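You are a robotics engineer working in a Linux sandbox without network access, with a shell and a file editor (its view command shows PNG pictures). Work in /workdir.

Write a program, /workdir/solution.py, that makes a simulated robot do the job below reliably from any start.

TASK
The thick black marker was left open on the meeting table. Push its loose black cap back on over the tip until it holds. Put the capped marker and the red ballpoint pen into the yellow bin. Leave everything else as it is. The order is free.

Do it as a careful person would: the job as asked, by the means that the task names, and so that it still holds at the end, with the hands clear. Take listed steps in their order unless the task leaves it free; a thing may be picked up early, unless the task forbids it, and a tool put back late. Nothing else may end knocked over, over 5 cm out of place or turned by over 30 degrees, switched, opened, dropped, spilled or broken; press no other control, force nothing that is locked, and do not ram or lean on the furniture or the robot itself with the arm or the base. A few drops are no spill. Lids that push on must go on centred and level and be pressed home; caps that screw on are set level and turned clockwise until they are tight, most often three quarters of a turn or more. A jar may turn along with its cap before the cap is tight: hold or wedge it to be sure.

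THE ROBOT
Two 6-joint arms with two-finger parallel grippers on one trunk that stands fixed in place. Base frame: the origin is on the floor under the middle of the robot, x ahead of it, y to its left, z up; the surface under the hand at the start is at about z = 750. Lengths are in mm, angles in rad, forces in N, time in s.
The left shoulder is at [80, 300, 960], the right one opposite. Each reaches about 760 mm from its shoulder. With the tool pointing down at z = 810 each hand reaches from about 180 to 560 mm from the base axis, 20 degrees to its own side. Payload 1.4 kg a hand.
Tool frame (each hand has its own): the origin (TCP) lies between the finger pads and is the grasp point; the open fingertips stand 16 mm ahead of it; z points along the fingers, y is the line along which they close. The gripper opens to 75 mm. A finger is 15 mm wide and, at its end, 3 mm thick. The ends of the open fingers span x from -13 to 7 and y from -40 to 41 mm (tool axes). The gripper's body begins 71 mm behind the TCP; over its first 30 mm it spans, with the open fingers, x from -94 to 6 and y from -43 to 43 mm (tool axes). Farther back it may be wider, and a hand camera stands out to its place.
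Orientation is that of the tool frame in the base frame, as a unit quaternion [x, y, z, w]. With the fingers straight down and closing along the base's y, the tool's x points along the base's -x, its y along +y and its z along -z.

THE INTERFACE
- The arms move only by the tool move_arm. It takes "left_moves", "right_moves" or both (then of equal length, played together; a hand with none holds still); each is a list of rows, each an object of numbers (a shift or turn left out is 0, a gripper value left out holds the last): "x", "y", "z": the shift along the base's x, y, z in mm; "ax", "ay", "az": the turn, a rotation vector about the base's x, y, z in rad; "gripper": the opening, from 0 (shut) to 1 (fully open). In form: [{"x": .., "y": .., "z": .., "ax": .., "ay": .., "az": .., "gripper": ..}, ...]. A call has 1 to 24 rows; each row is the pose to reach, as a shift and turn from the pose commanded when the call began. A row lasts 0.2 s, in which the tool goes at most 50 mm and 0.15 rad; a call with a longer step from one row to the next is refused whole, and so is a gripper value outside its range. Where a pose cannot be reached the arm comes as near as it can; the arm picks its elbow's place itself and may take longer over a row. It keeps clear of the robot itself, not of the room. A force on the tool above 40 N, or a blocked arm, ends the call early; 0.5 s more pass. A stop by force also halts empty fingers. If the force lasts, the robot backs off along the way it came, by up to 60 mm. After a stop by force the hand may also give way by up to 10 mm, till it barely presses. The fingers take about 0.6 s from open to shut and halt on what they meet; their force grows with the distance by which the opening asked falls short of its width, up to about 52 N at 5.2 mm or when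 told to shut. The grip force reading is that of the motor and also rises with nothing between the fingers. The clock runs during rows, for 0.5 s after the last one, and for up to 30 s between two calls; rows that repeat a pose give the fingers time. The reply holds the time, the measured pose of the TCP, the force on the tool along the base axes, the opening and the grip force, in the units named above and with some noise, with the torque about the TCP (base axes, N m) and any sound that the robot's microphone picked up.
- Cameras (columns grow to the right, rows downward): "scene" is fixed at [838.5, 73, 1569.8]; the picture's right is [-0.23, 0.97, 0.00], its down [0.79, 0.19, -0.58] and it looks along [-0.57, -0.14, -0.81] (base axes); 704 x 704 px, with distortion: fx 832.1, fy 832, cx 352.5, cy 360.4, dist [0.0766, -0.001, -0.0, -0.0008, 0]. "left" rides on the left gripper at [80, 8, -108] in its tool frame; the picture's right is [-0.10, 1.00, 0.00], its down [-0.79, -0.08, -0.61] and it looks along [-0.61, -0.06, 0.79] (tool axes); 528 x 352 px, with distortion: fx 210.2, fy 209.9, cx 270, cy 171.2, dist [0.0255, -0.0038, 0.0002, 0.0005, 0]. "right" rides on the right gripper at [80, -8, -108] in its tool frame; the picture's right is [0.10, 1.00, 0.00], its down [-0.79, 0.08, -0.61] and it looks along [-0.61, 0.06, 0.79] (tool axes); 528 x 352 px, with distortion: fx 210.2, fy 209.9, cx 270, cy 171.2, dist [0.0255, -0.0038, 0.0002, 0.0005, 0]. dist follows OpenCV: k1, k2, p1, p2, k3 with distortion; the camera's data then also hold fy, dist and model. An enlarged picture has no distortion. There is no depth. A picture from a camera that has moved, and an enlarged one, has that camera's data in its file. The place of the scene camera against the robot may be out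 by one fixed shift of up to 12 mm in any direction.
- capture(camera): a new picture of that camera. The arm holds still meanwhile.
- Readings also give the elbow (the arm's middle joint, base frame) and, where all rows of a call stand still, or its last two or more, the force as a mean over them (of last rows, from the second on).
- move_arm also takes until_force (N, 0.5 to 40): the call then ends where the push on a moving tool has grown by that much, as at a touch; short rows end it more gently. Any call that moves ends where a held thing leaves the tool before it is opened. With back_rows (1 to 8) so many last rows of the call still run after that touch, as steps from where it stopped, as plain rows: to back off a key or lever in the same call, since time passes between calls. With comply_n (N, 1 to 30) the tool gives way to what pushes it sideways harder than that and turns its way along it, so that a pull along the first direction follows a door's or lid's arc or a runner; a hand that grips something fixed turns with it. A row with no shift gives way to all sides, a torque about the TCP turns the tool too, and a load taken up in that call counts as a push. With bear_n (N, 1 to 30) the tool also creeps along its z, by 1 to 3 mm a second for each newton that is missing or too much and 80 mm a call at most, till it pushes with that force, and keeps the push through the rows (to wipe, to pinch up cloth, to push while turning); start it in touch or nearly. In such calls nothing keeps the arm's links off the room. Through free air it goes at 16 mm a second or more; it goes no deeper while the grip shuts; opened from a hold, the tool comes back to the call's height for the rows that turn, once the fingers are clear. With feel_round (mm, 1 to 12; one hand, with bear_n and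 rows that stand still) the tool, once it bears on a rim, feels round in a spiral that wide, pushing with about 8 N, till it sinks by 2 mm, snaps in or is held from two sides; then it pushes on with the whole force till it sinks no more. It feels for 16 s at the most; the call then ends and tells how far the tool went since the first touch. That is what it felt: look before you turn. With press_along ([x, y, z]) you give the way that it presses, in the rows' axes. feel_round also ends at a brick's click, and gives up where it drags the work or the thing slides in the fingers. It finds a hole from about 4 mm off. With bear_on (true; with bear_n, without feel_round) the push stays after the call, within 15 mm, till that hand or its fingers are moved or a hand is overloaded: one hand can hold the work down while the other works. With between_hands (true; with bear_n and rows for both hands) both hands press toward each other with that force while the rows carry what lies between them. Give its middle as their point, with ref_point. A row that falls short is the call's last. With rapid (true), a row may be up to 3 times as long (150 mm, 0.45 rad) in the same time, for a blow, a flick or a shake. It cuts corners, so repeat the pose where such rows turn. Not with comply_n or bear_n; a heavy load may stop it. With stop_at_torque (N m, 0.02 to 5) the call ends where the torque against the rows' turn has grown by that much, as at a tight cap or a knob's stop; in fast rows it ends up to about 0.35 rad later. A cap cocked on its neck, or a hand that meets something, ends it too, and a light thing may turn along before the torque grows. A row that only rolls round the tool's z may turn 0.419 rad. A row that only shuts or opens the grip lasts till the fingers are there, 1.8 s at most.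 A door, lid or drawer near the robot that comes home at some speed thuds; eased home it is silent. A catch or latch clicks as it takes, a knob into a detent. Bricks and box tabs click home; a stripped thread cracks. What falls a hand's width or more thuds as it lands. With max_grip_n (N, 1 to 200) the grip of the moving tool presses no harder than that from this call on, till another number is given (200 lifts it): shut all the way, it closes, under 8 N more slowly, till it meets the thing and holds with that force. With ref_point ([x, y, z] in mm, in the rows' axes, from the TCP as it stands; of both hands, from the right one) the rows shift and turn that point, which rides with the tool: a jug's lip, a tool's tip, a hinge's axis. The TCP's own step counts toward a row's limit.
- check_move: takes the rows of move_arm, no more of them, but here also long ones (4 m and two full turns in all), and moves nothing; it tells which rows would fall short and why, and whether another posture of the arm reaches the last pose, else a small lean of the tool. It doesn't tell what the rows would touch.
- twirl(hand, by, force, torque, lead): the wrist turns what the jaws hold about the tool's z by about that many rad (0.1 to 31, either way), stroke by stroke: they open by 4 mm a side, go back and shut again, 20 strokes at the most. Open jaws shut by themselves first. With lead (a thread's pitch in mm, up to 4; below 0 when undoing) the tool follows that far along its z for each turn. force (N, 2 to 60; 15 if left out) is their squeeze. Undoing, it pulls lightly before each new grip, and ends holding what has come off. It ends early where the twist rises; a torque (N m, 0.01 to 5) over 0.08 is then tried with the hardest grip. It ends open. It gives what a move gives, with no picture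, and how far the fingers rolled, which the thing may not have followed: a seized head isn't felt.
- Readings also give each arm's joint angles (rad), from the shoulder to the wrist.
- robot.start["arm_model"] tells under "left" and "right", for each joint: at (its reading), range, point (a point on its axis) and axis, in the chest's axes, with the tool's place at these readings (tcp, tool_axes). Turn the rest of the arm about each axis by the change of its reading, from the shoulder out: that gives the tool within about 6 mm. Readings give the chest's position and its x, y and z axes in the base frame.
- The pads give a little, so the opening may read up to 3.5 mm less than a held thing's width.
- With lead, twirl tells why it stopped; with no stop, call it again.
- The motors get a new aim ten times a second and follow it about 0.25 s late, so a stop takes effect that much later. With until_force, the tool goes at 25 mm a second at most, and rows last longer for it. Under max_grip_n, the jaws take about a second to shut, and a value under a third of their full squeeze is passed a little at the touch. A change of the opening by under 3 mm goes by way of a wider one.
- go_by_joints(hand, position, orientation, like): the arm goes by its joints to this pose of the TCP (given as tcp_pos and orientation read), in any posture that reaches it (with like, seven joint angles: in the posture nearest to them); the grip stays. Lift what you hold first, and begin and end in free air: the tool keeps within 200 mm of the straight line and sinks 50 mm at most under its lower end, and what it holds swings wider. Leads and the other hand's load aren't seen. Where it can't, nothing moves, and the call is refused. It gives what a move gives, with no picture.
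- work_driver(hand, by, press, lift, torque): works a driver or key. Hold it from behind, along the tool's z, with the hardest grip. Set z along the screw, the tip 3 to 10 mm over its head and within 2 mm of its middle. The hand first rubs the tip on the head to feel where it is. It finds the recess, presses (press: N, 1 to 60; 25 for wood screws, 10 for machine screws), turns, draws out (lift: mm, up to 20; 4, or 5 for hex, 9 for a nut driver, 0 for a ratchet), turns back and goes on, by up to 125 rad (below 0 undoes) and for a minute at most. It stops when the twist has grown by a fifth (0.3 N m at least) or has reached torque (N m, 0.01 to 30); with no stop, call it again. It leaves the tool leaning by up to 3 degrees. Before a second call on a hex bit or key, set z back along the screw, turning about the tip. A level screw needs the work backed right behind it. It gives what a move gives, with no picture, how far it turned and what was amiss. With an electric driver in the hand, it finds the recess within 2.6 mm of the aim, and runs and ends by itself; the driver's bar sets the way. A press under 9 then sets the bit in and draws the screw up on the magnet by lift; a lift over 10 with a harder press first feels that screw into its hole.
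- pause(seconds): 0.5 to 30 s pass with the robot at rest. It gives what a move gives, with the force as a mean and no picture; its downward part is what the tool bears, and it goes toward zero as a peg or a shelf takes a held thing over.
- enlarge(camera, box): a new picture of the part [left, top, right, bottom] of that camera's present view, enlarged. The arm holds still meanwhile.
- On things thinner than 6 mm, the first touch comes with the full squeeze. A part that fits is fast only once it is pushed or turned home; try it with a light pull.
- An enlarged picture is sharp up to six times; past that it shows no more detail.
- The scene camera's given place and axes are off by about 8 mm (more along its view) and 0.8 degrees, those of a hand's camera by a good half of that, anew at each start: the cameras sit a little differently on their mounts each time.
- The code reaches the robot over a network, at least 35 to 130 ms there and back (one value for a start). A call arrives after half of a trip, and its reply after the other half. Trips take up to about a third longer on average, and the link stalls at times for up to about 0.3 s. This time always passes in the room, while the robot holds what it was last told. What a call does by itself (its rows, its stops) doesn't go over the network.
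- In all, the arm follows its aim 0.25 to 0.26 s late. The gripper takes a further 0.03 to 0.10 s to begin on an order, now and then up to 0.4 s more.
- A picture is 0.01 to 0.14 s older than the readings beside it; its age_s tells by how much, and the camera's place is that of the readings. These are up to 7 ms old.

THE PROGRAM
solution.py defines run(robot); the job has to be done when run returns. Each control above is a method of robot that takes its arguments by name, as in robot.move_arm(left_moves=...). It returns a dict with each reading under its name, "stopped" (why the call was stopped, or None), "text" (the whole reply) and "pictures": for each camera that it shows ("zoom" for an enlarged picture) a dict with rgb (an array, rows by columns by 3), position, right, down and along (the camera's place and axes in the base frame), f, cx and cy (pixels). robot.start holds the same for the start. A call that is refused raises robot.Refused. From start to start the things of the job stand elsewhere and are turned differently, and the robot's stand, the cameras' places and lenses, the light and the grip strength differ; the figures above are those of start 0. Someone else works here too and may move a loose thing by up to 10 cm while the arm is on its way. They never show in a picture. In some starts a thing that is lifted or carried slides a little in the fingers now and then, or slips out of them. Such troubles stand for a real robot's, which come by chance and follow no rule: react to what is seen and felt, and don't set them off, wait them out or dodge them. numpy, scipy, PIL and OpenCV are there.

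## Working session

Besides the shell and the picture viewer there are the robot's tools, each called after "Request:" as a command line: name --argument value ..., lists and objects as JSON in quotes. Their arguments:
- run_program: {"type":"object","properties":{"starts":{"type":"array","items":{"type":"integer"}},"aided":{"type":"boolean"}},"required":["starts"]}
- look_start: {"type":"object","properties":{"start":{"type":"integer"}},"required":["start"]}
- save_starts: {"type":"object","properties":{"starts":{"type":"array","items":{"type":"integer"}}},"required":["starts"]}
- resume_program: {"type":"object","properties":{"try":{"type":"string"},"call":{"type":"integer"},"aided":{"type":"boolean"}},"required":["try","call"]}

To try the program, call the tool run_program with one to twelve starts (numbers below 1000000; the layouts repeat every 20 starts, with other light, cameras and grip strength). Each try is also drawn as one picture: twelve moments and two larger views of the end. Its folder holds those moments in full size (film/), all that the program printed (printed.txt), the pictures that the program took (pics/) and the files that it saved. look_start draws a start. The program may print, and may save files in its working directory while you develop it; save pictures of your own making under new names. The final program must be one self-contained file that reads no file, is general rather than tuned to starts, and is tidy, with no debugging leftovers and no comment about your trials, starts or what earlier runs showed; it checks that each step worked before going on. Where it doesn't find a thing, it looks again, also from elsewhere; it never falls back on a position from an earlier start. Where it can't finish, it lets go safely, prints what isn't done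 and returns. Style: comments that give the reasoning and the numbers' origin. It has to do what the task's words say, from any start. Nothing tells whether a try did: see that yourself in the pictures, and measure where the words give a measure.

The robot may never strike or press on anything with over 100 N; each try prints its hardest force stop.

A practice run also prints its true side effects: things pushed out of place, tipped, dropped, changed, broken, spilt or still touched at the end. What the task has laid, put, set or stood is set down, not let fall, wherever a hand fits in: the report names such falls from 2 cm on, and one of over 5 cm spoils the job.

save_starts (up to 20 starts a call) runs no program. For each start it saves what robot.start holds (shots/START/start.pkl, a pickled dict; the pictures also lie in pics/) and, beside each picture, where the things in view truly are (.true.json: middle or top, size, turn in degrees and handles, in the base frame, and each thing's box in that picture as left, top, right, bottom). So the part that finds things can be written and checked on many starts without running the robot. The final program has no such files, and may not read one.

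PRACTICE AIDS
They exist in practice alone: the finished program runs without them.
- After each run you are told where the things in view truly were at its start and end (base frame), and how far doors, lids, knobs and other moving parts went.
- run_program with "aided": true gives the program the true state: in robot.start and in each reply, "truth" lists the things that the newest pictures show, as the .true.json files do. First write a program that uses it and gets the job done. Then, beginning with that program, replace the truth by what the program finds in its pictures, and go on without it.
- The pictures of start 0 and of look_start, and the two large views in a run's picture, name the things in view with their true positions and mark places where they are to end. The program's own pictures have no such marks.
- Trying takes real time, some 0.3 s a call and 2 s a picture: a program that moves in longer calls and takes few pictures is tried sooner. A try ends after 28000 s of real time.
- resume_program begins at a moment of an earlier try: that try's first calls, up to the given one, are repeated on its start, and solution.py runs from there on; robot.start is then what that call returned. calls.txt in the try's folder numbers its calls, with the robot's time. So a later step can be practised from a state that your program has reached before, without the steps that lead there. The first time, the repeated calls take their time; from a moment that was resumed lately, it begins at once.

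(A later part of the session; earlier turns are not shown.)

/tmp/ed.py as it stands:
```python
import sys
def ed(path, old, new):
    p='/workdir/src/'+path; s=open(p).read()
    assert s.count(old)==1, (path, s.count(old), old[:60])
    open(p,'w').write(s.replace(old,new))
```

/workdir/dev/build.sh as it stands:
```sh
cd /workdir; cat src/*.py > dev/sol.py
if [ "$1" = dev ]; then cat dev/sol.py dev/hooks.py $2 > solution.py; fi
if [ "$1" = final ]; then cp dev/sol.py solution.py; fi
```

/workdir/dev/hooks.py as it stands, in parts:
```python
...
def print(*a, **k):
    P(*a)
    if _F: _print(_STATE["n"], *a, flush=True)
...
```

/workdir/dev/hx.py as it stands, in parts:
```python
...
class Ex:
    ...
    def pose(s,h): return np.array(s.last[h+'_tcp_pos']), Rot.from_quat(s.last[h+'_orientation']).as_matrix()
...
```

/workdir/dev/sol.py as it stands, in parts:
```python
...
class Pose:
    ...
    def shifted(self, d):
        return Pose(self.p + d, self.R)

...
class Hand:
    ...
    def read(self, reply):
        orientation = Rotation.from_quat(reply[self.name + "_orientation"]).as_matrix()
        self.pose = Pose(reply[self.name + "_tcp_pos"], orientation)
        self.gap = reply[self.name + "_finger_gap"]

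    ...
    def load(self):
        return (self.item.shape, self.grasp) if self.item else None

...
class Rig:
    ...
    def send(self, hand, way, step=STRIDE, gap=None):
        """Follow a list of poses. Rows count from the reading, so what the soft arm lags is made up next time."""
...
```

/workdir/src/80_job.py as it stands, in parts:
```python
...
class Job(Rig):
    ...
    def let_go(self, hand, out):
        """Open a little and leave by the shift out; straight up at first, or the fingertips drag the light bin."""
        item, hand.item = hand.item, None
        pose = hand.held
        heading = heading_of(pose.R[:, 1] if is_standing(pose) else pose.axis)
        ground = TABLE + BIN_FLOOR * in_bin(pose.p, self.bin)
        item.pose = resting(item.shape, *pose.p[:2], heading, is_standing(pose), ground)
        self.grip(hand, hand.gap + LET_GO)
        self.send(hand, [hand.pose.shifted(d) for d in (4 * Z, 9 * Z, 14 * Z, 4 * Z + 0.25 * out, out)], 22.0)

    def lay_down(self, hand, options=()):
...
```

View /workdir/pics/a.png

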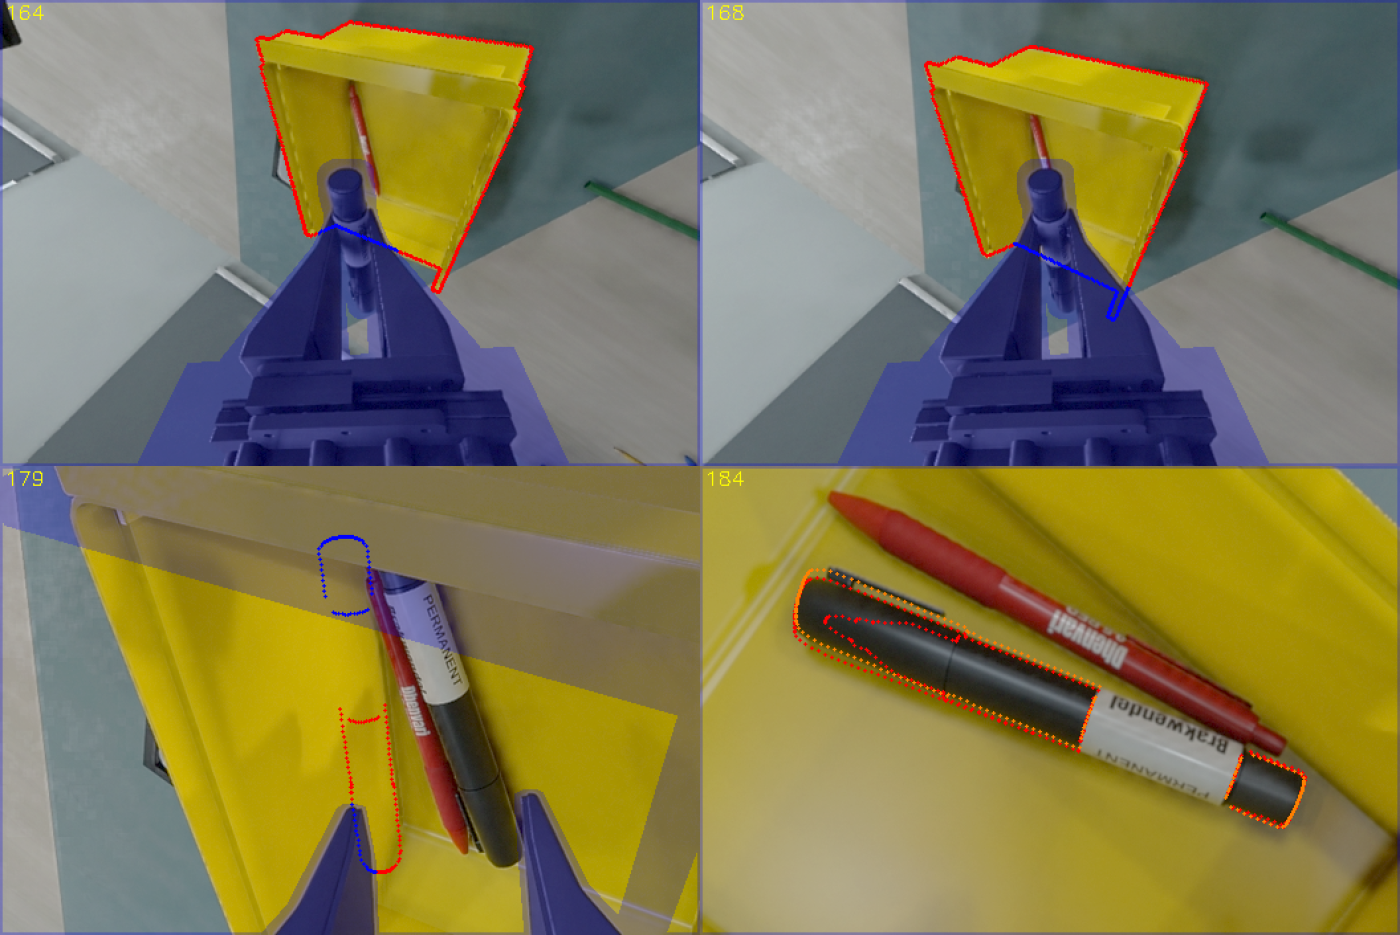

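```bash
cd /workdir && cat > dev/calls.py <<'EOF'
import pickle,sys,numpy as np
np.set_printoptions(suppress=True,precision=1,linewidth=200)
log=pickle.load(open('/workdir/runs/%s/rec.pkl'%sys.argv[1],'rb')); last={}
for n,(name,kw,r) in enumerate(log):
    rows=kw.get('left_moves') or kw.get('right_moves')
    if rows and int(sys.argv[2])<=n<=int(sys.argv[3]):
        h='left' if 'left_moves' in kw else 'right'
        print(n,h,len(rows),'order',np.array([float(rows[-1].get(k,0)) for k in 'xyz']),'moved',np.array(r[h+'_tcp_pos'])-last[h],'at',np.array(r[h+'_tcp_pos']),'F',r[h+'_contact_force'],r[h+'_finger_gap'],[k for k in kw if 'moves' not in k])
    for h in ('left','right'):
        if h+'_tcp_pos' in r: last[h]=np.array(r[h+'_tcp_pos'])
EOF
python dev/calls.py 024_start115 160 186; echo; python dev/calls.py 024_start116 140 161
```

```text
160 left 23 order [  75.7 -153.8   99.3] moved [  76.9 -152.   105.8] at [434.6  49.5 921.3] F [-6.0, 4.1, -1.7] 15.5 []
161 left 11 order [ 39.8 -99.    2.9] moved [  41.3 -100.1    5.7] at [475.9 -50.6 927. ] F [-2.7, 3.3, -1.2] 15.5 []
165 left 2 order [-6.3  9.1 -9.8] moved [ -8.5   6.9 -24.9] at [467.4 -43.7 902.1] F [2.6, -1.9, -1.1] 15.5 []
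169 left 2 order [ 6.1  1.2 13.6] moved [ 6.6  0.7 13.9] at [474. -43. 916.] F [-4.0, 2.2, -2.5] 15.5 []
170 left 2 order [-1.4  0.7 -8.4] moved [-0.9 -0.1 -0.3] at [473.1 -43.1 915.7] F [0.8, -0.7, 0.0] 15.5 []
171 left 2 order [ 0.1  1.2 -8.7] moved [ 0.1  0.3 -1. ] at [473.2 -42.8 914.7] F [-4.8, 3.0, 1.0] 15.5 []
172 left 6 order [ 29.6 -32.3 -72.2] moved [ 29.9 -26.9 -74.8] at [503.1 -69.7 839.9] F [-6.2, 4.4, -0.7] 15.5 []
173 left 5 order [ 25.6 -29.6 -54.4] moved [ 26.1 -28.5 -62.6] at [529.2 -98.2 777.3] F [11.9, -7.4, -2.0] 15.5 []
174 left 2 order [ 4.  -5.  18.5] moved [ 4.8 -4.9 15. ] at [ 534.  -103.1  792.3] F [-9.4, 7.1, -1.0] 15.5 []
175 left 2 order [ -5.3   4.  -14.5] moved [-1.   0.3 -5.2] at [ 533.  -102.8  787.1] F [11.1, -6.8, 0.0] 15.5 []
176 left 8 order [0. 0. 0.] moved [ 5.9 -4.7 -5.2] at [ 538.9 -107.5  781.9] F [-1.2, 1.9, 2.4] 15.5 ['bear_n', 'press_along']
177 left 2 order [0. 0. 0.] moved [-2.8  1.6 -3.8] at [ 536.1 -105.9  778.1] F [-5.5, 4.6, 2.0] 29.9 []
178 left 12 order [-59.5  62.1 141.1] moved [-70.9  66.3 111. ] at [465.2 -39.6 889.1] F [-2.0, 0.4, -3.3] 29.9 []
180 left 18 order [-65.7 343.9  -3.4] moved [-62.5 340.9  15. ] at [402.7 301.3 904.1] F [-4.2, 0.5, -1.3] 29.9 []
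181 right 23 order [ 39.6 136.   60.6] moved [ 37.1 132.9  59.6] at [ 440.6 -173.1  947.1] F [0.3, 0.6, 0.1] 74.8 []
182 right 12 order [ 29.9 135.5 -25.3] moved [ 30.7 137.8 -23.8] at [471.3 -35.3 923.3] F [-3.6, -5.1, -0.2] 74.8 []
185 right 23 order [ -98.7 -240.3   27.7] moved [ -95.1 -241.3   22. ] at [ 376.2 -276.6  945.3] F [0.1, 0.6, -0.4] 74.8 []
186 right 12 order [ 28.1 -26.8 -65.1] moved [ 24.6 -27.1 -60.7] at [ 400.8 -303.7  884.6] F [-4.4, 0.7, -0.5] 74.8 []

140 right 3 order [ -2.8   3.8 -31.5] moved [ -0.8   5.9 -28.4] at [339.5  30.3 788.4] F [-0.9, -2.2, 1.7] 42.5 []
142 right 2 order [ -1.4   0.8 -12.6] moved [ -0.9  -1.2 -13.1] at [338.6  29.1 775.3] F [-0.2, -1.1, 1.2] 42.5 []
143 right 8 order [0. 0. 0.] moved [ 0.4  1.4 -6.2] at [339.   30.5 769.1] F [1.0, -0.5, 5.7] 42.5 ['bear_n', 'press_along']
144 right 2 order [0. 0. 0.] moved [-2.4  1.7  0.1] at [336.6  32.2 769.2] F [0.4, -0.1, 4.2] 16.4 ['max_grip_n']
145 right 2 order [0. 0. 0.] moved [ 0.3 -0.5  0. ] at [336.9  31.7 769.2] F [-3.0, -1.8, 4.1] 15.7 ['max_grip_n']
146 right 6 order [ 2.6  3.2 68. ] moved [ 0.8 -1.  44.8] at [337.7  30.7 814. ] F [0.1, 0.7, -3.6] 15.8 []
148 right 23 order [ 72.4 -39.1  83.9] moved [ 71.6 -37.   97.1] at [409.3  -6.3 911.1] F [-6.9, -5.6, -1.9] 15.8 []
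149 right 15 order [146.9 -41.6   5. ] moved [145.5 -42.6   3.9] at [554.8 -48.9 915. ] F [-11.1, -4.0, -2.1] 15.8 []
153 right 2 order [-0.7 -0.8  2.5] moved [2.  0.5 4.5] at [556.8 -48.4 919.5] F [-7.6, -2.4, -1.9] 15.8 []
154 right 5 order [ 17.5   8.9 -71.5] moved [ 17.4   8.2 -71.7] at [574.2 -40.2 847.8] F [-2.0, -1.7, 1.6] 15.8 []
155 right 4 order [ 21.2  10.9 -49.8] moved [ 19.8  10.9 -49.6] at [594.  -29.3 798.2] F [-7.6, -2.4, 1.0] 15.8 []
156 right 2 order [-2.7 -4.6 -5.4] moved [-0.4 -2.6 -4.3] at [593.6 -31.9 793.9] F [-7.8, -2.9, 0.7] 15.8 []
157 right 8 order [0. 0. 0.] moved [ 8.   2.1 -0.5] at [601.6 -29.8 793.4] F [-1.6, -0.3, 3.9] 15.8 ['bear_n', 'press_along']
158 right 2 order [0. 0. 0.] moved [0.  0.7 1.9] at [601.6 -29.1 795.3] F [-6.3, -2.1, -0.9] 29.8 []
159 right 11 order [-36.2 -17.2 146.5] moved [-46.2 -21.8 110.3] at [555.4 -50.9 905.6] F [-0.4, -0.3, -3.1] 29.8 []
161 right 24 order [-155.4 -250.4  -28.7] moved [-156.8 -250.9  -13.6] at [ 398.6 -301.8  892. ] F [-5.2, 0.2, -0.6] 29.8 []
```

```bash
cd /workdir && cat > /tmp/e.py <<'EOF'
import sys; sys.path.insert(0,'/tmp')
from ed import ed
ed('80_job.py','''        self.send(hand, [hand.pose.shifted(d) for d in (4 * Z, 9 * Z, 14 * Z, 4 * Z + 0.25 * out, out)], 22.0)
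''','''        start = hand.pose
        for _ in range(5):  # the push and the joints' friction swallow the first 10 to 30 mm of an order to rise
            if hand.pose.p[2] < start.p[2] + 4:
                self.send(hand, [hand.pose.shifted(8 * Z)], 4.0)
        self.send(hand, [start.shifted(4 * Z + 0.25 * out), start.shifted(out)], 22.0)
''')
EOF
python /tmp/e.py && bash dev/build.sh dev && cat > dev/score.py <<'EOF'
"""summary per run from the log"""
import sys,glob,re
for d in sorted(sum([glob.glob(f'/workdir/runs/{p}*') for p in sys.argv[1:]],[])):
    L=open(d+'/log.txt').read()
    print(d[-3:],'laydowns',L.count('lay_down'),'rooms',re.findall(r'place_in_bin.*room (\S+)',L),'measures',L.count('> measure '),'setbacks',L.count('Setback'),L.splitlines()[-1])
EOF
```

```text
(no output)
```

Request:
run_program --starts '[135,155,139,141,143,148,150,129,136,144,138,145]'

```text
start 135: the program ran to its end; ended at 300 s after 183 calls; force stops 0; side effects: none; picture: runs/025_start135/film.png
truly, at the start (base frame, mm): permanent marker middle [319.0, 102.0, 758.0], turned -97.0 degrees; parts bin middle [546.0, -59.0, 805.0], turned 23.0 degrees; ballpoint pen middle [374.0, -237.0, 755.0], turned -70.0 degrees; red pen button middle [308.0, -262.0, 755.0], slid to -0.0 (shut 0.0, open 5.0); pencil middle [460.0, 169.0, 754.0], turned -85.0 degrees; marker cap middle [301.0, -100.0, 771.0], turned -90.0 degrees; ballpoint pen middle [570.0, 595.0, 755.0], turned 169.0 degrees; cable box lid middle [706.0, -100.0, 748.0], turned to -0.0 degrees (shut 0.0, open 105.0); clear pen button middle [584.0, 665.0, 755.0], slid to -0.0 (shut 0.0, open 5.0); ballpoint pen middle [657.0, 618.0, 755.0], turned 26.0 degrees
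truly, at the end (base frame, mm): permanent marker middle [565.0, -98.0, 765.0], turned -61.0 degrees; parts bin middle [546.0, -59.0, 805.0], turned 23.0 degrees; ballpoint pen middle [558.0, -72.0, 761.0], turned -59.0 degrees; pencil middle [460.0, 169.0, 754.0], turned -85.0 degrees; red pen button middle [498.0, -109.0, 761.0], slid to -0.0 (shut 0.0, open 5.0); marker cap middle [613.0, -73.0, 765.0], turned 119.0 degrees; cable box lid middle [706.0, -100.0, 748.0], turned to -0.0 degrees (shut 0.0, open 105.0)
truly, parts that move: red pen button slides from 0 (shut) to 5 (open) mm: -0 at the start, -0 to -0 on the way, -0 at the end; cable box lid turns from 0 (shut) to 105 (open) degrees: -0 at the start, -0 to -0 on the way, -0 at the end; clear pen button slides from 0 (shut) to 5 (open) mm: -0 at the start, -0 to -0 on the way, -0 at the end

start 155: the program ran to its end; ended at 690 s after 400 calls; force stops 0; side effects: black marker is still touched; picture: runs/025_start155/film.png
truly, at the start (base frame, mm): permanent marker middle [319.0, 102.0, 758.0], turned -97.0 degrees; parts bin middle [546.0, -59.0, 805.0], turned 23.0 degrees; ballpoint pen middle [374.0, -237.0, 755.0], turned -70.0 degrees; red pen button middle [308.0, -262.0, 755.0], slid to -0.0 (shut 0.0, open 5.0); pencil middle [460.0, 169.0, 754.0], turned -85.0 degrees; marker cap middle [301.0, -100.0, 771.0], turned -90.0 degrees; ballpoint pen middle [570.0, 595.0, 755.0], turned 169.0 degrees; cable box lid middle [706.0, -100.0, 748.0], turned to -0.0 degrees (shut 0.0, open 105.0); clear pen button middle [584.0, 665.0, 755.0], slid to -0.0 (shut 0.0, open 5.0); ballpoint pen middle [657.0, 618.0, 755.0], turned 26.0 degrees
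truly, at the end (base frame, mm): permanent marker middle [410.0, 299.0, 885.0], turned -102.0 degrees; parts bin middle [453.0, -58.0, 805.0], turned 19.0 degrees; ballpoint pen middle [462.0, -69.0, 761.0], turned -67.0 degrees; pencil middle [460.0, 169.0, 754.0], turned -85.0 degrees; red pen button middle [397.0, -97.0, 761.0], slid to -0.0 (shut 0.0, open 5.0); marker cap middle [301.0, -100.0, 771.0], turned -90.0 degrees; ballpoint pen middle [570.0, 595.0, 755.0], turned 169.0 degrees; cable box lid middle [706.0, -100.0, 748.0], turned to -0.0 degrees (shut 0.0, open 105.0)
truly, parts that move: red pen button slides from 0 (shut) to 5 (open) mm: -0 at the start, -0 to -0 on the way, -0 at the end; cable box lid turns from 0 (shut) to 105 (open) degrees: -0 at the start, -0 to -0 on the way, -0 at the end; clear pen button slides from 0 (shut) to 5 (open) mm: -0 at the start, -0 to -0 on the way, -0 at the end; white pen button slides from 0 (shut) to 5 (open) mm: -0 at the start, -0 to -0 on the way, -0 at the end
4 Setback: the bin is not where it seemed to be.
110 Setback: the cap is no longer where it was.
146 Setback: the cap is no longer where it was.
176 Setback: the cap is no longer where it was.
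207 Setback: the cap is no longer where it was.
242 Setback: the cap is no longer where it was.
274 Setback: the cap is no longer where it was.
306 Setback: the cap is no longer where it was.
340 Setback: the cap is no longer where it was.
363 Setback: the hand has no room at the cap.
378 Setback: the cap is no longer where it was.
400 BUDGET

start 139: the program ran to its end; ended at 246 s after 157 calls; force stops 0; side effects: none; picture: runs/025_start139/film.png
truly, at the start (base frame, mm): permanent marker middle [319.0, 202.0, 758.0], turned -97.0 degrees; parts bin middle [492.0, 53.0, 805.0], turned -86.0 degrees; ballpoint pen middle [374.0, -137.0, 755.0], turned -70.0 degrees; pencil middle [460.0, 269.0, 754.0], turned -85.0 degrees; red pen button middle [308.0, -162.0, 755.0], slid to -0.0 (shut 0.0, open 5.0); marker cap middle [301.0, 0.0, 771.0], turned -90.0 degrees; cable box lid middle [706.0, 0.0, 748.0], turned to -0.0 degrees (shut 0.0, open 105.0)
truly, at the end (base frame, mm): permanent marker middle [530.0, 58.0, 764.0], turned -3.0 degrees; parts bin middle [486.0, 54.0, 805.0], turned -86.0 degrees; ballpoint pen middle [508.0, 66.0, 761.0], turned -2.0 degrees; pencil middle [460.0, 269.0, 754.0], turned -85.0 degrees; marker cap middle [535.0, 112.0, 764.0], turned -3.0 degrees; red pen button middle [507.0, -4.0, 761.0], slid to -0.0 (shut 0.0, open 5.0); usb charger middle [704.0, 55.0, 685.0], turned -90.0 degrees; cable box lid middle [706.0, 0.0, 748.0], turned to -0.0 degrees (shut 0.0, open 105.0)
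truly, parts that move: red pen button slides from 0 (shut) to 5 (open) mm: -0 at the start, -0 to -0 on the way, -0 at the end; cable box lid turns from 0 (shut) to 105 (open) degrees: -0 at the start, -0 to -0 on the way, -0 at the end

start 141: the program ran to its end; ended at 713 s after 373 calls; force stops 0; side effects: none; picture: runs/025_start141/film.png
truly, at the start (base frame, mm): permanent marker middle [369.0, 152.0, 758.0], turned -97.0 degrees; parts bin middle [601.0, -35.0, 805.0], turned 9.0 degrees; ballpoint pen middle [424.0, -187.0, 755.0], turned -70.0 degrees; red pen button middle [358.0, -212.0, 755.0], slid to -0.0 (shut 0.0, open 5.0); pencil middle [510.0, 219.0, 754.0], turned -85.0 degrees; marker cap middle [351.0, -50.0, 771.0], turned -90.0 degrees; ballpoint pen middle [620.0, 645.0, 755.0], turned 169.0 degrees
truly, at the end (base frame, mm): permanent marker middle [596.0, 3.0, 767.0], turned -60.0 degrees; parts bin middle [601.0, -35.0, 805.0], turned 9.0 degrees; ballpoint pen middle [618.0, -19.0, 761.0], turned -40.0 degrees; pencil middle [510.0, 219.0, 754.0], turned -85.0 degrees; red pen button middle [574.0, -74.0, 761.0], slid to -0.0 (shut 0.0, open 5.0); marker cap middle [643.0, 31.0, 767.0], turned -60.0 degrees; ballpoint pen middle [620.0, 645.0, 755.0], turned 169.0 degrees
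truly, parts that move: red pen button slides from 0 (shut) to 5 (open) mm: -0 at the start, -0 to -0 on the way, -0 at the end; cable box lid turns from 0 (shut) to 105 (open) degrees: -0 at the start, -0 to -0 on the way, -0 at the end; white pen button slides from 0 (shut) to 5 (open) mm: -0 at the start, -0 to -0 on the way, -0 at the end; side chair seat turns from 0 (shut) to 360 (open) degrees: -0 at the start, -0 to -0 on the way, -0 at the end; clear pen button slides from 0 (shut) to 5 (open) mm: -0 at the start, -0 to -0 on the way, -0 at the end
242 Setback: the marker is not to be found.
284 Setback: the marker is not to be found.
329 Setback: the marker is not to be found.

start 143: the program ran to its end; ended at 305 s after 184 calls; force stops 0; side effects: none; picture: runs/025_start143/film.png
truly, at the start (base frame, mm): permanent marker middle [369.0, 102.0, 758.0], turned -97.0 degrees; parts bin middle [617.0, -105.0, 805.0], turned 4.0 degrees; ballpoint pen middle [424.0, -237.0, 755.0], turned -70.0 degrees; red pen button middle [358.0, -262.0, 755.0], slid to -0.0 (shut 0.0, open 5.0); pencil middle [510.0, 169.0, 754.0], turned -85.0 degrees; marker cap middle [351.0, -100.0, 771.0], turned -90.0 degrees; ballpoint pen middle [620.0, 595.0, 755.0], turned 169.0 degrees; cable box lid middle [756.0, -100.0, 748.0], turned to -0.0 degrees (shut 0.0, open 105.0)
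truly, at the end (base frame, mm): permanent marker middle [627.0, -111.0, 775.0], turned 144.0 degrees; parts bin middle [617.0, -105.0, 805.0], turned 4.0 degrees; ballpoint pen middle [636.0, -101.0, 763.0], turned 144.0 degrees; pencil middle [510.0, 169.0, 754.0], turned -85.0 degrees; red pen button middle [595.0, -157.0, 761.0], slid to -0.0 (shut 0.0, open 5.0); marker cap middle [679.0, -127.0, 768.0], turned 99.0 degrees; cable box lid middle [756.0, -100.0, 748.0], turned to -0.0 degrees (shut 0.0, open 105.0)
truly, parts that move: red pen button slides from 0 (shut) to 5 (open) mm: -0 at the start, -0 to -0 on the way, -0 at the end; cable box lid turns from 0 (shut) to 105 (open) degrees: -0 at the start, -0 to -0 on the way, -0 at the end

start 148: the program ran to its end; ended at 285 s after 169 calls; force stops 0; side effects: none; picture: runs/025_start148/film.png
truly, at the start (base frame, mm): permanent marker middle [369.0, 152.0, 758.0], turned -97.0 degrees; parts bin middle [620.0, -154.0, 805.0], turned 108.0 degrees; ballpoint pen middle [424.0, -187.0, 755.0], turned -70.0 degrees; red pen button middle [358.0, -212.0, 755.0], slid to -0.0 (shut 0.0, open 5.0); pencil middle [510.0, 219.0, 754.0], turned -85.0 degrees; marker cap middle [351.0, -50.0, 771.0], turned -90.0 degrees; ballpoint pen middle [620.0, 645.0, 755.0], turned 169.0 degrees
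truly, at the end (base frame, mm): permanent marker middle [653.0, -149.0, 765.0], turned 19.0 degrees; parts bin middle [620.0, -154.0, 805.0], turned 109.0 degrees; ballpoint pen middle [669.0, -157.0, 761.0], turned -160.0 degrees; pencil middle [510.0, 219.0, 754.0], turned -85.0 degrees; marker cap middle [634.0, -98.0, 765.0], turned 20.0 degrees; red pen button middle [647.0, -91.0, 761.0], slid to -0.0 (shut 0.0, open 5.0)
truly, parts that move: red pen button slides from 0 (shut) to 5 (open) mm: -0 at the start, -0 to -0 on the way, -0 at the end; cable box lid turns from 0 (shut) to 105 (open) degrees: -0 at the start, -0 to -0 on the way, -0 at the end

start 150: the program ran to its end; ended at 301 s after 192 calls; force stops 0; side effects: none; picture: runs/025_start150/film.png
truly, at the start (base frame, mm): permanent marker middle [369.0, 202.0, 758.0], turned -97.0 degrees; parts bin middle [557.0, -6.0, 805.0], turned -4.0 degrees; ballpoint pen middle [424.0, -137.0, 755.0], turned -70.0 degrees; pencil middle [510.0, 269.0, 754.0], turned -85.0 degrees; red pen button middle [358.0, -162.0, 755.0], slid to -0.0 (shut 0.0, open 5.0); marker cap middle [351.0, 0.0, 771.0], turned -90.0 degrees
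truly, at the end (base frame, mm): permanent marker middle [559.0, -44.0, 765.0], turned 84.0 degrees; parts bin middle [558.0, -6.0, 805.0], turned -4.0 degrees; ballpoint pen middle [566.0, 24.0, 761.0], turned -105.0 degrees; pencil middle [510.0, 269.0, 754.0], turned -85.0 degrees; red pen button middle [497.0, 41.0, 761.0], slid to -0.0 (shut 0.0, open 5.0); marker cap middle [613.0, -48.0, 764.0], turned -96.0 degrees
truly, parts that move: red pen button slides from 0 (shut) to 5 (open) mm: -0 at the start, -0 to -0 on the way, -0 at the end; cable box lid turns from 0 (shut) to 105 (open) degrees: -0 at the start, -0 to -0 on the way, -0 at the end

start 129: the program ran to its end; ended at 318 s after 187 calls; force stops 0; side effects: none; picture: runs/025_start129/film.png
truly, at the start (base frame, mm): permanent marker middle [319.0, 152.0, 758.0], turned -97.0 degrees; parts bin middle [489.0, -22.0, 805.0], turned -87.0 degrees; ballpoint pen middle [374.0, -187.0, 755.0], turned -70.0 degrees; pencil middle [460.0, 219.0, 754.0], turned -85.0 degrees; red pen button middle [308.0, -212.0, 755.0], slid to -0.0 (shut 0.0, open 5.0); marker cap middle [301.0, -50.0, 771.0], turned -90.0 degrees; ballpoint pen middle [570.0, 645.0, 755.0], turned 169.0 degrees; cable box lid middle [706.0, -50.0, 748.0], turned to -0.0 degrees (shut 0.0, open 105.0); white pen button middle [688.0, 605.0, 755.0], slid to -0.0 (shut 0.0, open 5.0)
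truly, at the end (base frame, mm): permanent marker middle [485.0, -19.0, 765.0], turned 178.0 degrees; parts bin middle [489.0, -22.0, 805.0], turned -87.0 degrees; ballpoint pen middle [516.0, -16.0, 761.0], turned -2.0 degrees; pencil middle [460.0, 219.0, 754.0], turned -85.0 degrees; marker cap middle [482.0, -73.0, 764.0], turned 179.0 degrees; red pen button middle [515.0, -86.0, 761.0], slid to -0.0 (shut 0.0, open 5.0); cable box lid middle [706.0, -50.0, 748.0], turned to -0.0 degrees (shut 0.0, open 105.0)
truly, parts that move: red pen button slides from 0 (shut) to 5 (open) mm: -0 at the start, -0 to -0 on the way, -0 at the end; cable box lid turns from 0 (shut) to 105 (open) degrees: -0 at the start, -0 to -0 on the way, -0 at the end; white pen button slides from 0 (shut) to 5 (open) mm: -0 at the start, -0 to -0 on the way, -0 at the end
137 Setback: the bin has been moved.

start 136: the program ran to its end; ended at 293 s after 182 calls; force stops 0; side effects: none; picture: runs/025_start136/film.png
truly, at the start (base frame, mm): permanent marker middle [419.0, 102.0, 758.0], turned -97.0 degrees; parts bin middle [576.0, -56.0, 805.0], turned -85.0 degrees; ballpoint pen middle [474.0, -237.0, 755.0], turned -70.0 degrees; red pen button middle [408.0, -262.0, 755.0], slid to -0.0 (shut 0.0, open 5.0); marker cap middle [401.0, -100.0, 771.0], turned -90.0 degrees; pencil middle [560.0, 169.0, 754.0], turned -85.0 degrees; ballpoint pen middle [670.0, 595.0, 755.0], turned 169.0 degrees
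truly, at the end (base frame, mm): permanent marker middle [597.0, -50.0, 764.0], turned -177.0 degrees; parts bin middle [573.0, -55.0, 805.0], turned -85.0 degrees; ballpoint pen middle [611.0, -46.0, 761.0], turned 2.0 degrees; pencil middle [560.0, 169.0, 754.0], turned -85.0 degrees; marker cap middle [598.0, -104.0, 764.0], turned -177.0 degrees; red pen button middle [614.0, -116.0, 761.0], slid to -0.0 (shut 0.0, open 5.0)
truly, parts that move: red pen button slides from 0 (shut) to 5 (open) mm: -0 at the start, -0 to -0 on the way, -0 at the end; cable box lid turns from 0 (shut) to 105 (open) degrees: -0 at the start, -0 to -0 on the way, -0 at the end

start 144: the program ran to its end; ended at 306 s after 190 calls; force stops 0; side effects: none; picture: runs/025_start144/film.png
truly, at the start (base frame, mm): permanent marker middle [369.0, 152.0, 758.0], turned -97.0 degrees; parts bin middle [591.0, -94.0, 805.0], turned -93.0 degrees; ballpoint pen middle [424.0, -187.0, 755.0], turned -70.0 degrees; red pen button middle [358.0, -212.0, 755.0], slid to -0.0 (shut 0.0, open 5.0); pencil middle [510.0, 219.0, 754.0], turned -85.0 degrees; marker cap middle [351.0, -50.0, 771.0], turned -90.0 degrees; ballpoint pen middle [620.0, 645.0, 755.0], turned 169.0 degrees
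truly, at the end (base frame, mm): permanent marker middle [615.0, -92.0, 765.0], turned -7.0 degrees; parts bin middle [588.0, -93.0, 805.0], turned -93.0 degrees; ballpoint pen middle [633.0, -92.0, 761.0], turned -10.0 degrees; pencil middle [510.0, 219.0, 754.0], turned -85.0 degrees; marker cap middle [610.0, -146.0, 765.0], turned -7.0 degrees; red pen button middle [621.0, -162.0, 761.0], slid to -0.0 (shut 0.0, open 5.0); ballpoint pen middle [620.0, 645.0, 755.0], turned 169.0 degrees
truly, parts that move: red pen button slides from 0 (shut) to 5 (open) mm: -0 at the start, -0 to -0 on the way, -0 at the end; cable box lid turns from 0 (shut) to 105 (open) degrees: -0 at the start, -0 to -0 on the way, -0 at the end

start 138: the program ran to its end; ended at 293 s after 170 calls; force stops 0; side effects: none; picture: runs/025_start138/film.png
truly, at the start (base frame, mm): permanent marker middle [319.0, 102.0, 758.0], turned -97.0 degrees; parts bin middle [558.0, -50.0, 805.0], turned 8.0 degrees; ballpoint pen middle [374.0, -237.0, 755.0], turned -70.0 degrees; red pen button middle [308.0, -262.0, 755.0], slid to -0.0 (shut 0.0, open 5.0); pencil middle [460.0, 169.0, 754.0], turned -85.0 degrees; marker cap middle [301.0, -100.0, 771.0], turned -90.0 degrees; ballpoint pen middle [570.0, 595.0, 755.0], turned 169.0 degrees; cable box lid middle [706.0, -100.0, 748.0], turned to -0.0 degrees (shut 0.0, open 105.0); clear pen button middle [584.0, 665.0, 755.0], slid to -0.0 (shut 0.0, open 5.0); ballpoint pen middle [657.0, 618.0, 755.0], turned 26.0 degrees
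truly, at the end (base frame, mm): permanent marker middle [564.0, -89.0, 764.0], turned 97.0 degrees; parts bin middle [559.0, -49.0, 805.0], turned 8.0 degrees; ballpoint pen middle [564.0, -12.0, 761.0], turned -92.0 degrees; pencil middle [460.0, 169.0, 754.0], turned -85.0 degrees; red pen button middle [493.0, -11.0, 761.0], slid to -0.0 (shut 0.0, open 5.0); marker cap middle [618.0, -82.0, 764.0], turned -83.0 degrees; cable box lid middle [706.0, -100.0, 748.0], turned to -0.0 degrees (shut 0.0, open 105.0)
truly, parts that move: red pen button slides from 0 (shut) to 5 (open) mm: -0 at the start, -0 to -0 on the way, -0 at the end; cable box lid turns from 0 (shut) to 105 (open) degrees: -0 at the start, -0 to -0 on the way, -0 at the end; clear pen button slides from 0 (shut) to 5 (open) mm: -0 at the start, -0 to -0 on the way, -0 at the end

start 145: the program ran to its end; ended at 264 s after 161 calls; force stops 0; side effects: none; picture: runs/025_start145/film.png
truly, at the start (base frame, mm): permanent marker middle [369.0, 152.0, 758.0], turned -97.0 degrees; parts bin middle [631.0, -134.0, 805.0], turned 83.0 degrees; ballpoint pen middle [424.0, -187.0, 755.0], turned -70.0 degrees; red pen button middle [358.0, -212.0, 755.0], slid to -0.0 (shut 0.0, open 5.0); pencil middle [510.0, 219.0, 754.0], turned -85.0 degrees; marker cap middle [351.0, -50.0, 771.0], turned -90.0 degrees; ballpoint pen middle [620.0, 645.0, 755.0], turned 169.0 degrees
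truly, at the end (base frame, mm): permanent marker middle [666.0, -135.0, 765.0], turned -8.0 degrees; parts bin middle [631.0, -134.0, 805.0], turned 83.0 degrees; ballpoint pen middle [680.0, -137.0, 761.0], turned -7.0 degrees; pencil middle [510.0, 219.0, 754.0], turned -85.0 degrees; marker cap middle [660.0, -189.0, 765.0], turned -8.0 degrees; red pen button middle [672.0, -207.0, 761.0], slid to -0.0 (shut 0.0, open 5.0)
truly, parts that move: red pen button slides from 0 (shut) to 5 (open) mm: -0 at the start, -0 to -0 on the way, -0 at the end; cable box lid turns from 0 (shut) to 105 (open) degrees: -0 at the start, -0 to -0 on the way, -0 at the end
```

```bash
cd /workdir; awk '$1>=85 && $1<=180' runs/025_start155/log.txt | cut -c1-170 | head -120
```

```text
 85  146.8         spot black (-21, 21.0) 0.87/1.00 [658.6 -67.8 771.0] hd0 el-90 v [ 4.1 -4.8  0.   0.  -0.2 -0.2]
 85  146.8         spot black (-21, 21.0) 0.79/1.00 [660.4 27.2 770.9] hd0 el-90 v [-1.1 -7.8 -0.1 -0.   0.3  0.1]
 85  146.8         spot black (-21, 21.0) 0.79/1.00 [669.5 29.4 759.1] hd0 el0 v [  1.   -2.1   0.1 -14.5  -0.2  -0.3]
 86  146.8         spot black (-21, 21.0) 0.74/1.00 [653.3 -62.0 770.0] hd0 el-90 v [ 2.3  4.5 -1.  -0.  -1.2 -1. ]
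 86  146.8         spot black (-21, 21.0) 0.66/1.00 [654.1 -60.9 758.5] hd147 el0 v [-3.9  2.1 -0.5 12.3  0.5  1.1]
 86  146.8         spot black (-21, 21.0) 0.66/1.00 [646.1 -36.6 758.8] hd90 el0 v [-4.9 -1.6 -0.2 15.2 -0.2  0.2]
 86  146.8         fit_on_table black (-21, 21.0) 0.55/1.00 [651.3 -60.3 769.4] hd0 el-90 v [-2.1  1.7 -0.6  0.  -1.7 -1.5]
 86  146.8         fit_on_table black (-21, 21.0) 0.35/1.00 [654.4 -61.0 758.4] hd147 el0 v [ 0.3 -0.1 -0.1 -0.1  0.6  1.1]
 86  146.8         fit_on_table black (-21, 21.0) 0.40/1.00 [645.8 -36.5 758.8] hd90 el0 v [-0.3  0.1 -0.  -0.  -0.2  0.1]
 86  146.8         fit_on_table black (-21, 21.0) 0.56/1.00 [657.4 -63.7 770.4] hd0 el-90 v [-1.3  4.2 -0.6  0.  -0.9 -0.3]
 86  146.8         fit_on_table black (-21, 21.0) 0.35/1.00 [653.9 -60.8 758.4] hd-32 el0 v [-0.1  0.1 -0.1  0.5  0.6  1.3]
 86  146.8         fit_on_table black (-21, 21.0) 0.40/1.00 [645.9 -34.7 758.8] hd-89 el0 v [-0.2  1.9  0.   0.4  0.6  0.1]
 86  146.8   -> confirm False None 
 86  146.8 overlook [660.  27. 771.]
 86  146.8 overlook [ 665. -109.  771.]
 87  150.2   -> travel right [496.4 -11.3 957.6] hd-29 lean42 off 0.9
 88  150.2         spot black (-21, 21.0) 0.90/1.00 [660.6 -72.1 771.1] hd0 el-90 v [ 6.1 -2.1  0.1  0.  -0.1 -0.1]
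 88  150.2         spot black (-21, 21.0) 0.80/1.00 [662.5 23.2 770.9] hd0 el-90 v [-2.5 -4.8 -0.1  0.   0.3  0.2]
 88  150.2         spot black (-21, 21.0) 0.80/1.00 [672.5 25.7 759.0] hd0 el0 v [  0.5  -2.3  -0.  -14.6  -0.3  -0.1]
 89  150.2         spot black (-21, 21.0) 0.76/1.00 [660.1 -69.7 770.9] hd0 el-90 v [ 5.6  3.8 -0.1  0.  -0.3 -0.1]
 89  150.2         spot black (-21, 21.0) 0.68/1.00 [659.6 -61.6 758.7] hd116 el0 v [ -1.9   4.9  -0.3 -18.6   0.9   0.6]
 89  150.2         spot black (-21, 21.0) 0.63/1.00 [653.2 -39.4 759.3] hd89 el0 v [ 2.2 -0.9  0.3 14.9 -0.2  1.3]
 89  150.2         fit_on_table black (-21, 21.0) 0.56/1.00 [660.0 -69.3 770.8] hd0 el-90 v [-0.2  0.4 -0.1  0.  -0.4 -0.1]
 89  150.2         fit_on_table black (-21, 21.0) 0.40/1.00 [660.2 -61.6 758.6] hd117 el0 v [ 0.6 -0.1 -0.1  0.7  0.9  0.5]
 89  150.2         fit_on_table black (-21, 21.0) 0.40/1.00 [653.9 -39.3 759.6] hd89 el0 v [ 0.7  0.1  0.3 -0.  -0.3  1.5]
 89  150.2         fit_on_table black (-21, 21.0) 0.56/1.00 [660.5 -70.0 771.0] hd0 el-90 v [-0.1  2.2 -0.1 -0.  -0.2  0. ]
 89  150.2         fit_on_table black (-21, 21.0) 0.42/1.00 [659.7 -61.4 759.0] hd-65 el0 v [ 0.1  0.2  0.3 -1.6  1.1  0.4]
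 89  150.2         fit_on_table black (-21, 21.0) 0.40/1.00 [654.1 -38.2 759.5] hd-89 el0 v [0.9 1.1 0.2 0.2 0.2 1.5]
 89  150.2   -> confirm False None 
 89  150.2 overlook [663.  23. 771.]
 89  150.2 overlook [350.   0. 750.]
 92  162.4   -> travel right [335.1 3.7 910.8] hd164 lean11 off 1.7
 93  162.4         spot black (-21, 21.0) 0.96/1.00 [304.7 -93.0 772.1] hd0 el-90 v [  7.2 -12.5   1.1   0.    0.7   0.5]
 93  162.4         spot black (-21, 21.0) 0.86/1.00 [304.3 -91.7 759.0] hd112 el0 v [-0.2 -4.2 -0.  -7.3 -0.3  0.1]
 93  162.4         spot black (-21, 21.0) 0.81/0.92 [670.2 27.4 771.3] hd0 el-90 v [-12.3  -4.1   0.3  -0.    0.1  -0.1]
 93  162.4 overlook [305. -93. 772.]
 94  164.4   -> travel right [290.4 -95.3 930.6] hd-179 lean12 off 3.2
 95  164.4         spot black (-21, 21.0) 0.88/1.00 [287.4 -91.1 770.7] hd0 el-90 v [ 0.4 -3.6 -0.3 -0.   0.3 -0.3]
 95  164.4         spot black (-21, 21.0) 0.78/1.00 [303.7 -92.5 771.0] hd0 el-90 v [-4.3 12.5 -0.  -0.   0.6  0.1]
 95  164.4         spot black (-21, 21.0) 0.74/1.00 [469.2 115.6 758.7] hd98 el0 v [-3.3  0.1 -0.3  8.8 -0.3  0.6]
 96  164.4         spot black (-21, 21.0) 0.89/1.00 [308.2 -91.7 771.2] hd0 el-90 v [17.7 -0.7  0.2 -0.   0.1  1.5]
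 96  164.4         spot black (-21, 21.0) 0.73/1.00 [298.5 -89.7 758.6] hd-2 el0 v [ 4.5 -2.2 -0.4 -2.8 -0.3 -0.5]
 96  164.4         spot black (-21, 21.0) 0.66/1.00 [308.6 -91.8 770.8] hd0 el-90 v [-2.9  9.7 -0.2 -0.   0.2  1.6]
 96  164.4         fit_on_table black (-21, 21.0) 0.79/1.00 [308.6 -91.8 770.8] hd0 el-90 v [ 0.3 -0.1 -0.4 -0.   0.2  1.6]
 96  164.4         fit_on_table black (-21, 21.0) 0.52/1.00 [298.6 -89.5 758.1] hd-2 el0 v [ 0.1  0.1 -0.5 -0.1 -0.4 -0.6]
 96  164.4         fit_on_table black (-21, 21.0) 0.79/1.00 [309.0 -91.9 770.3] hd0 el-90 v [ 0.4 -0.  -0.4 -0.   0.2  1.6]
 96  164.4         fit_on_table black (-21, 21.0) 0.80/1.00 [308.4 -91.7 771.0] hd0 el-90 v [21.  -0.6  0.3 -0.   0.1  1.5]
 96  164.4         fit_on_table black (-21, 21.0) 0.49/1.00 [298.5 -89.9 759.2] hd179 el0 v [-0.  -0.2  0.7  2.  -0.4 -0.7]
 96  164.4   -> confirm True [308.4 -91.7 771.0] hd0 el-90 
 96  164.4 lay_down left
 97  168.4   -> travel right [396.9 -298.6 887.0] hd-179 lean0 off 2.8
 98  171.1   -> travel left [309.0 209.7 825.6] hd140 lean23 off 2.7
 99  171.1         fit_on_table yellow (0, 0) 0.92/1.00 [449.8 -57.2 754.1] hd19 el0 v [-0.5  0.9  0.3  0.  -0.1 -0. ]
100  171.1         fit_in_air black (-68, 68.0) 0.91/0.59 [318.7 201.9 812.0] hd140 el0 v [ 0.   0.  -0.2  0.3 -0.2]
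100  171.1   -> check_grasp left True grasp [-16.8 0.2 7.5] hd0 el22 held [318.7 201.9 812.0] hd140 el0 
102  174.9   -> touch_down [311.1 207.7 776.4] hd139 lean22 vs goal [ 0.9 -0.1  4.5] F [-0.3, 0.8, 3.8]
102  174.9 let_go left [ 0.  0. 55.]
103  175.9   -> grip left 29.9
106  179.6   -> let_go [314.8 205.9 829.4] hd140 lean21
106  179.6 pick cap left grasp [-2.0 0.0 13.5] hd0 el90 lim 99
108  188.1   -> travel left [309.6 -90.2 840.6] hd15 lean0 off 1.7
109  188.1         fit_on_table yellow (0, 0) 0.90/0.80 [450.8 -57.7 754.6] hd19 el0 v [ 0.6  0.5  0.9 -0.2  0.   0. ]
110  188.1         fit_on_table black (-21, 21.0) 0.53/0.12 [297.4 -93.6 771.0] hd0 el-90 v [-11.   -1.9   0.   -0.   -0.    0. ]
110  188.1 Setback: the cap is no longer where it was.
110  188.1 recover
110  188.1 put_cap_on
110  188.1 find marker
110  188.1 overlook [321. 200. 750.]
113  203.5   -> travel left [319.1 246.4 848.7] hd-89 lean14 off 3.2
114  203.5         spot black (-68, 68.0) 0.98/1.00 [312.9 185.1 754.9] hd139 el0 v [-2.8 -4.4 -3.5  1.3  2.   0.6]
114  203.5         spot black (-68, 68.0) 0.59/1.00 [664.9 532.1 758.4] hd-173 el0 v [-1.  12.5  0.   0.4  0.2  0.7]
114  203.5         spot black (-68, 68.0) 0.58/0.66 [352.5 151.9 757.7] hd-47 el0 v [ 5.6 -2.7 -0.7  0.   0.3  0.1]
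115  203.5         spot black (-68, 68.0) 0.98/1.00 [313.5 184.4 755.5] hd139 el0 v [-2.1 -5.  -2.9  1.2  2.4  1. ]
115  203.5         spot black (-68, 68.0) 0.47/0.61 [357.9 151.1 758.6] hd134 el0 v [ 1.4 -5.7  0.2  2.1 -0.3 -0. ]
115  203.5         fit_on_table black (-68, 68.0) 0.98/1.00 [313.6 184.0 755.7] hd139 el0 v [ 0.1 -0.4  0.2  0.   2.6  1. ]
115  203.5         fit_on_table black (-68, 68.0) 0.36/0.62 [357.8 151.2 758.7] hd135 el0 v [-0.2  0.1  0.1  1.3 -0.3  0. ]
115  203.5         fit_on_table black (-68, 68.0) 0.98/1.00 [313.9 185.5 754.6] hd139 el0 v [ 1.   0.4 -0.3 -0.1  1.8  1.2]
115  203.5         fit_on_table black (-68, 68.0) 0.38/1.00 [315.9 185.4 755.1] hd-39 el0 v [ 2.4  1.  -0.4  1.5  2.8  0.4]
115  203.5         fit_on_table black (-68, 68.0) 0.31/0.72 [355.5 152.8 757.3] hd-45 el0 v [-2.5  1.7 -1.3  0.6  0.8  0.8]
115  203.5         fit_on_table black (-68, 68.0) 0.38/1.00 [315.2 188.2 754.2] hd-40 el0 v [ 2.3  3.1 -0.7 -0.1  1.  -0.6]
115  203.5   -> confirm True [313.6 184.0 755.7] hd139 el0 
115  203.5 pick marker left grasp [-15.6 -0.0 4.3] hd0 el22 lim 99
117  211.6   -> travel left [304.2 192.5 819.9] hd139 lean21 off 0.7
118  211.6         fit_on_table yellow (0, 0) 0.92/1.00 [449.8 -57.2 754.1] hd19 el0 v [-0.5  0.9  0.3  0.  -0.1 -0. ]
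119  211.6         fit_on_table black (-68, 68.0) 0.88/1.00 [321.1 200.1 758.9] hd138 el0 v [ 7.5 16.1  3.2 -0.2  1.9  2. ]
119  211.6   -> track 0.88 [321.1 200.1 758.9] hd138 el0 
121  213.6         fit_on_table black (-68, 68.0) 0.84/1.00 [321.9 200.0 761.5] hd139 el0 v [ 0.8 -0.1  2.6  0.4  2.8  2.9]
121  213.6   -> track 0.84 [321.9 200.0 761.5] hd139 el0 
124  217.9   -> touch_down [314.7 207.1 774.5] hd139 lean21 vs goal [ 2.6 -1.3  3.2] F [-3.0, 0.8, 4.6]
126  222.1   -> shut left 16.0
128  223.9         fit_in_air black (-68, 68.0) 0.94/0.64 [322.2 197.6 808.5] hd139 el3 v [-2.3  0.2 -0.7  0.2  0.1]
128  223.9   -> check_grasp left True grasp [-14.3 0.2 8.7] hd0 el17 held [322.2 197.6 808.5] hd139 el3 
128  223.9 put_cap_on
128  223.9 find cap
128  223.9 overlook [308. -92. 750.]
129  227.2   -> travel left [395.5 301.7 889.2] hd-179 lean0 off 3.0
130  230.7   -> travel right [300.7 -104.9 909.0] hd-120 lean12 off 2.3
131  230.7         spot black (-21, 21.0) 0.92/1.00 [306.1 -92.2 770.6] hd0 el-90 v [ 5.1  2.3 -0.4  0.   1.4  0.8]
131  230.7         spot black (-21, 21.0) 0.76/0.99 [657.1 -105.3 758.9] hd53 el0 v [-0.9  3.2 -0.1 -6.1  0.3  0.3]
131  230.7         spot black (-21, 21.0) 0.73/1.00 [304.6 -77.9 759.3] hd83 el0 v [ 0.1  6.1  0.3  8.2  0.5 -0. ]
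132  230.7         spot black (-21, 21.0) 0.85/1.00 [308.6 -95.0 771.0] hd0 el-90 v [ 7.6 -0.5 -0.   0.   2.5  2. ]
132  230.7         spot black (-21, 21.0) 0.69/1.00 [301.6 -77.5 759.1] hd95 el0 v [-2.9  6.5  0.1 20.4  0.3  0.3]
132  230.7         spot black (-21, 21.0) 0.55/1.00 [298.0 -69.2 758.9] hd142 el0 v [ 4.  -6.2 -0.1 23.  -0.3 -1.1]
132  230.7         fit_on_table black (-21, 21.0) 0.69/1.00 [300.5 -94.7 770.1] hd0 el-90 v [-8.1  0.3 -0.9  0.   2.4 -1. ]
132  230.7         fit_on_table black (-21, 21.0) 0.45/1.00 [301.6 -77.1 759.0] hd95 el0 v [ 0.1  0.3 -0.1 -0.1  0.2  0.3]
132  230.7         fit_on_table black (-21, 21.0) 0.38/1.00 [297.8 -69.6 758.9] hd149 el0 v [-0.2 -0.4 -0.   6.5 -0.6 -1.1]
132  230.7         fit_on_table black (-21, 21.0) 0.69/1.00 [300.0 -92.5 768.5] hd0 el-90 v [-6.2 -0.4 -2.1  0.   1.9 -1.3]
132  230.7         fit_on_table black (-21, 21.0) 0.45/1.00 [301.5 -77.0 759.0] hd-84 el0 v [-0.   0.4 -0.  -0.3  0.3  0.3]
132  230.7         fit_on_table black (-21, 21.0) 0.39/1.00 [298.0 -69.6 759.0] hd-29 el0 v [ 0.  -0.4  0.1  7.3 -0.4 -1.2]
132  230.7   -> confirm False [308.4 -91.7 771.0] hd0 el-90 
133  230.7         spot black (-21, 21.0) 0.85/1.00 [299.8 -92.5 768.3] hd0 el-90 v [-1.2  2.  -2.7  0.   1.9 -1.3]
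133  230.7         spot black (-21, 21.0) 0.69/1.00 [309.0 -80.4 759.4] hd61 el0 v [  4.5   3.6   0.4 -13.6   0.4  -0.4]
133  230.7         spot black (-21, 21.0) 0.52/1.00 [298.8 -67.4 758.7] hd134 el0 v [ 4.8 -4.4 -0.3 14.7 -0.7 -0.7]
133  230.7         fit_on_table black (-21, 21.0) 0.75/1.00 [304.6 -94.8 767.9] hd0 el-90 v [ 4.7 -2.3 -0.4 -0.   2.7  0.3]
133  230.7         fit_on_table black (-21, 21.0) 0.45/1.00 [309.1 -80.5 759.7] hd61 el0 v [ 0.1 -0.   0.3  0.   0.4 -0.3]
133  230.7         fit_on_table black (-21, 21.0) 0.39/1.00 [298.5 -67.2 758.7] hd134 el0 v [-0.3  0.2  0.   0.1 -0.8 -0.8]
133  230.7         fit_on_table black (-21, 21.0) 0.42/1.00 [303.9 -76.7 758.8] hd81 el0 v [-0.6  1.1 -0.5 -1.7  0.1  0.5]
133  230.7         fit_on_table black (-21, 21.0) 0.44/1.00 [309.3 -80.1 759.5] hd-118 el0 v [ 0.3  0.3  0.1  0.4  0.5 -0.4]
133  230.7         fit_on_table black (-21, 21.0) 0.41/1.00 [298.7 -66.7 758.8] hd-43 el0 v [-0.   0.7  0.2  1.8 -0.7 -0.9]
133  230.7         fit_on_table black (-21, 21.0) 0.42/1.00 [303.6 -76.9 759.2] hd-97 el0 v [-1.   1.  -0.1 -0.3  0.3  0.4]
```

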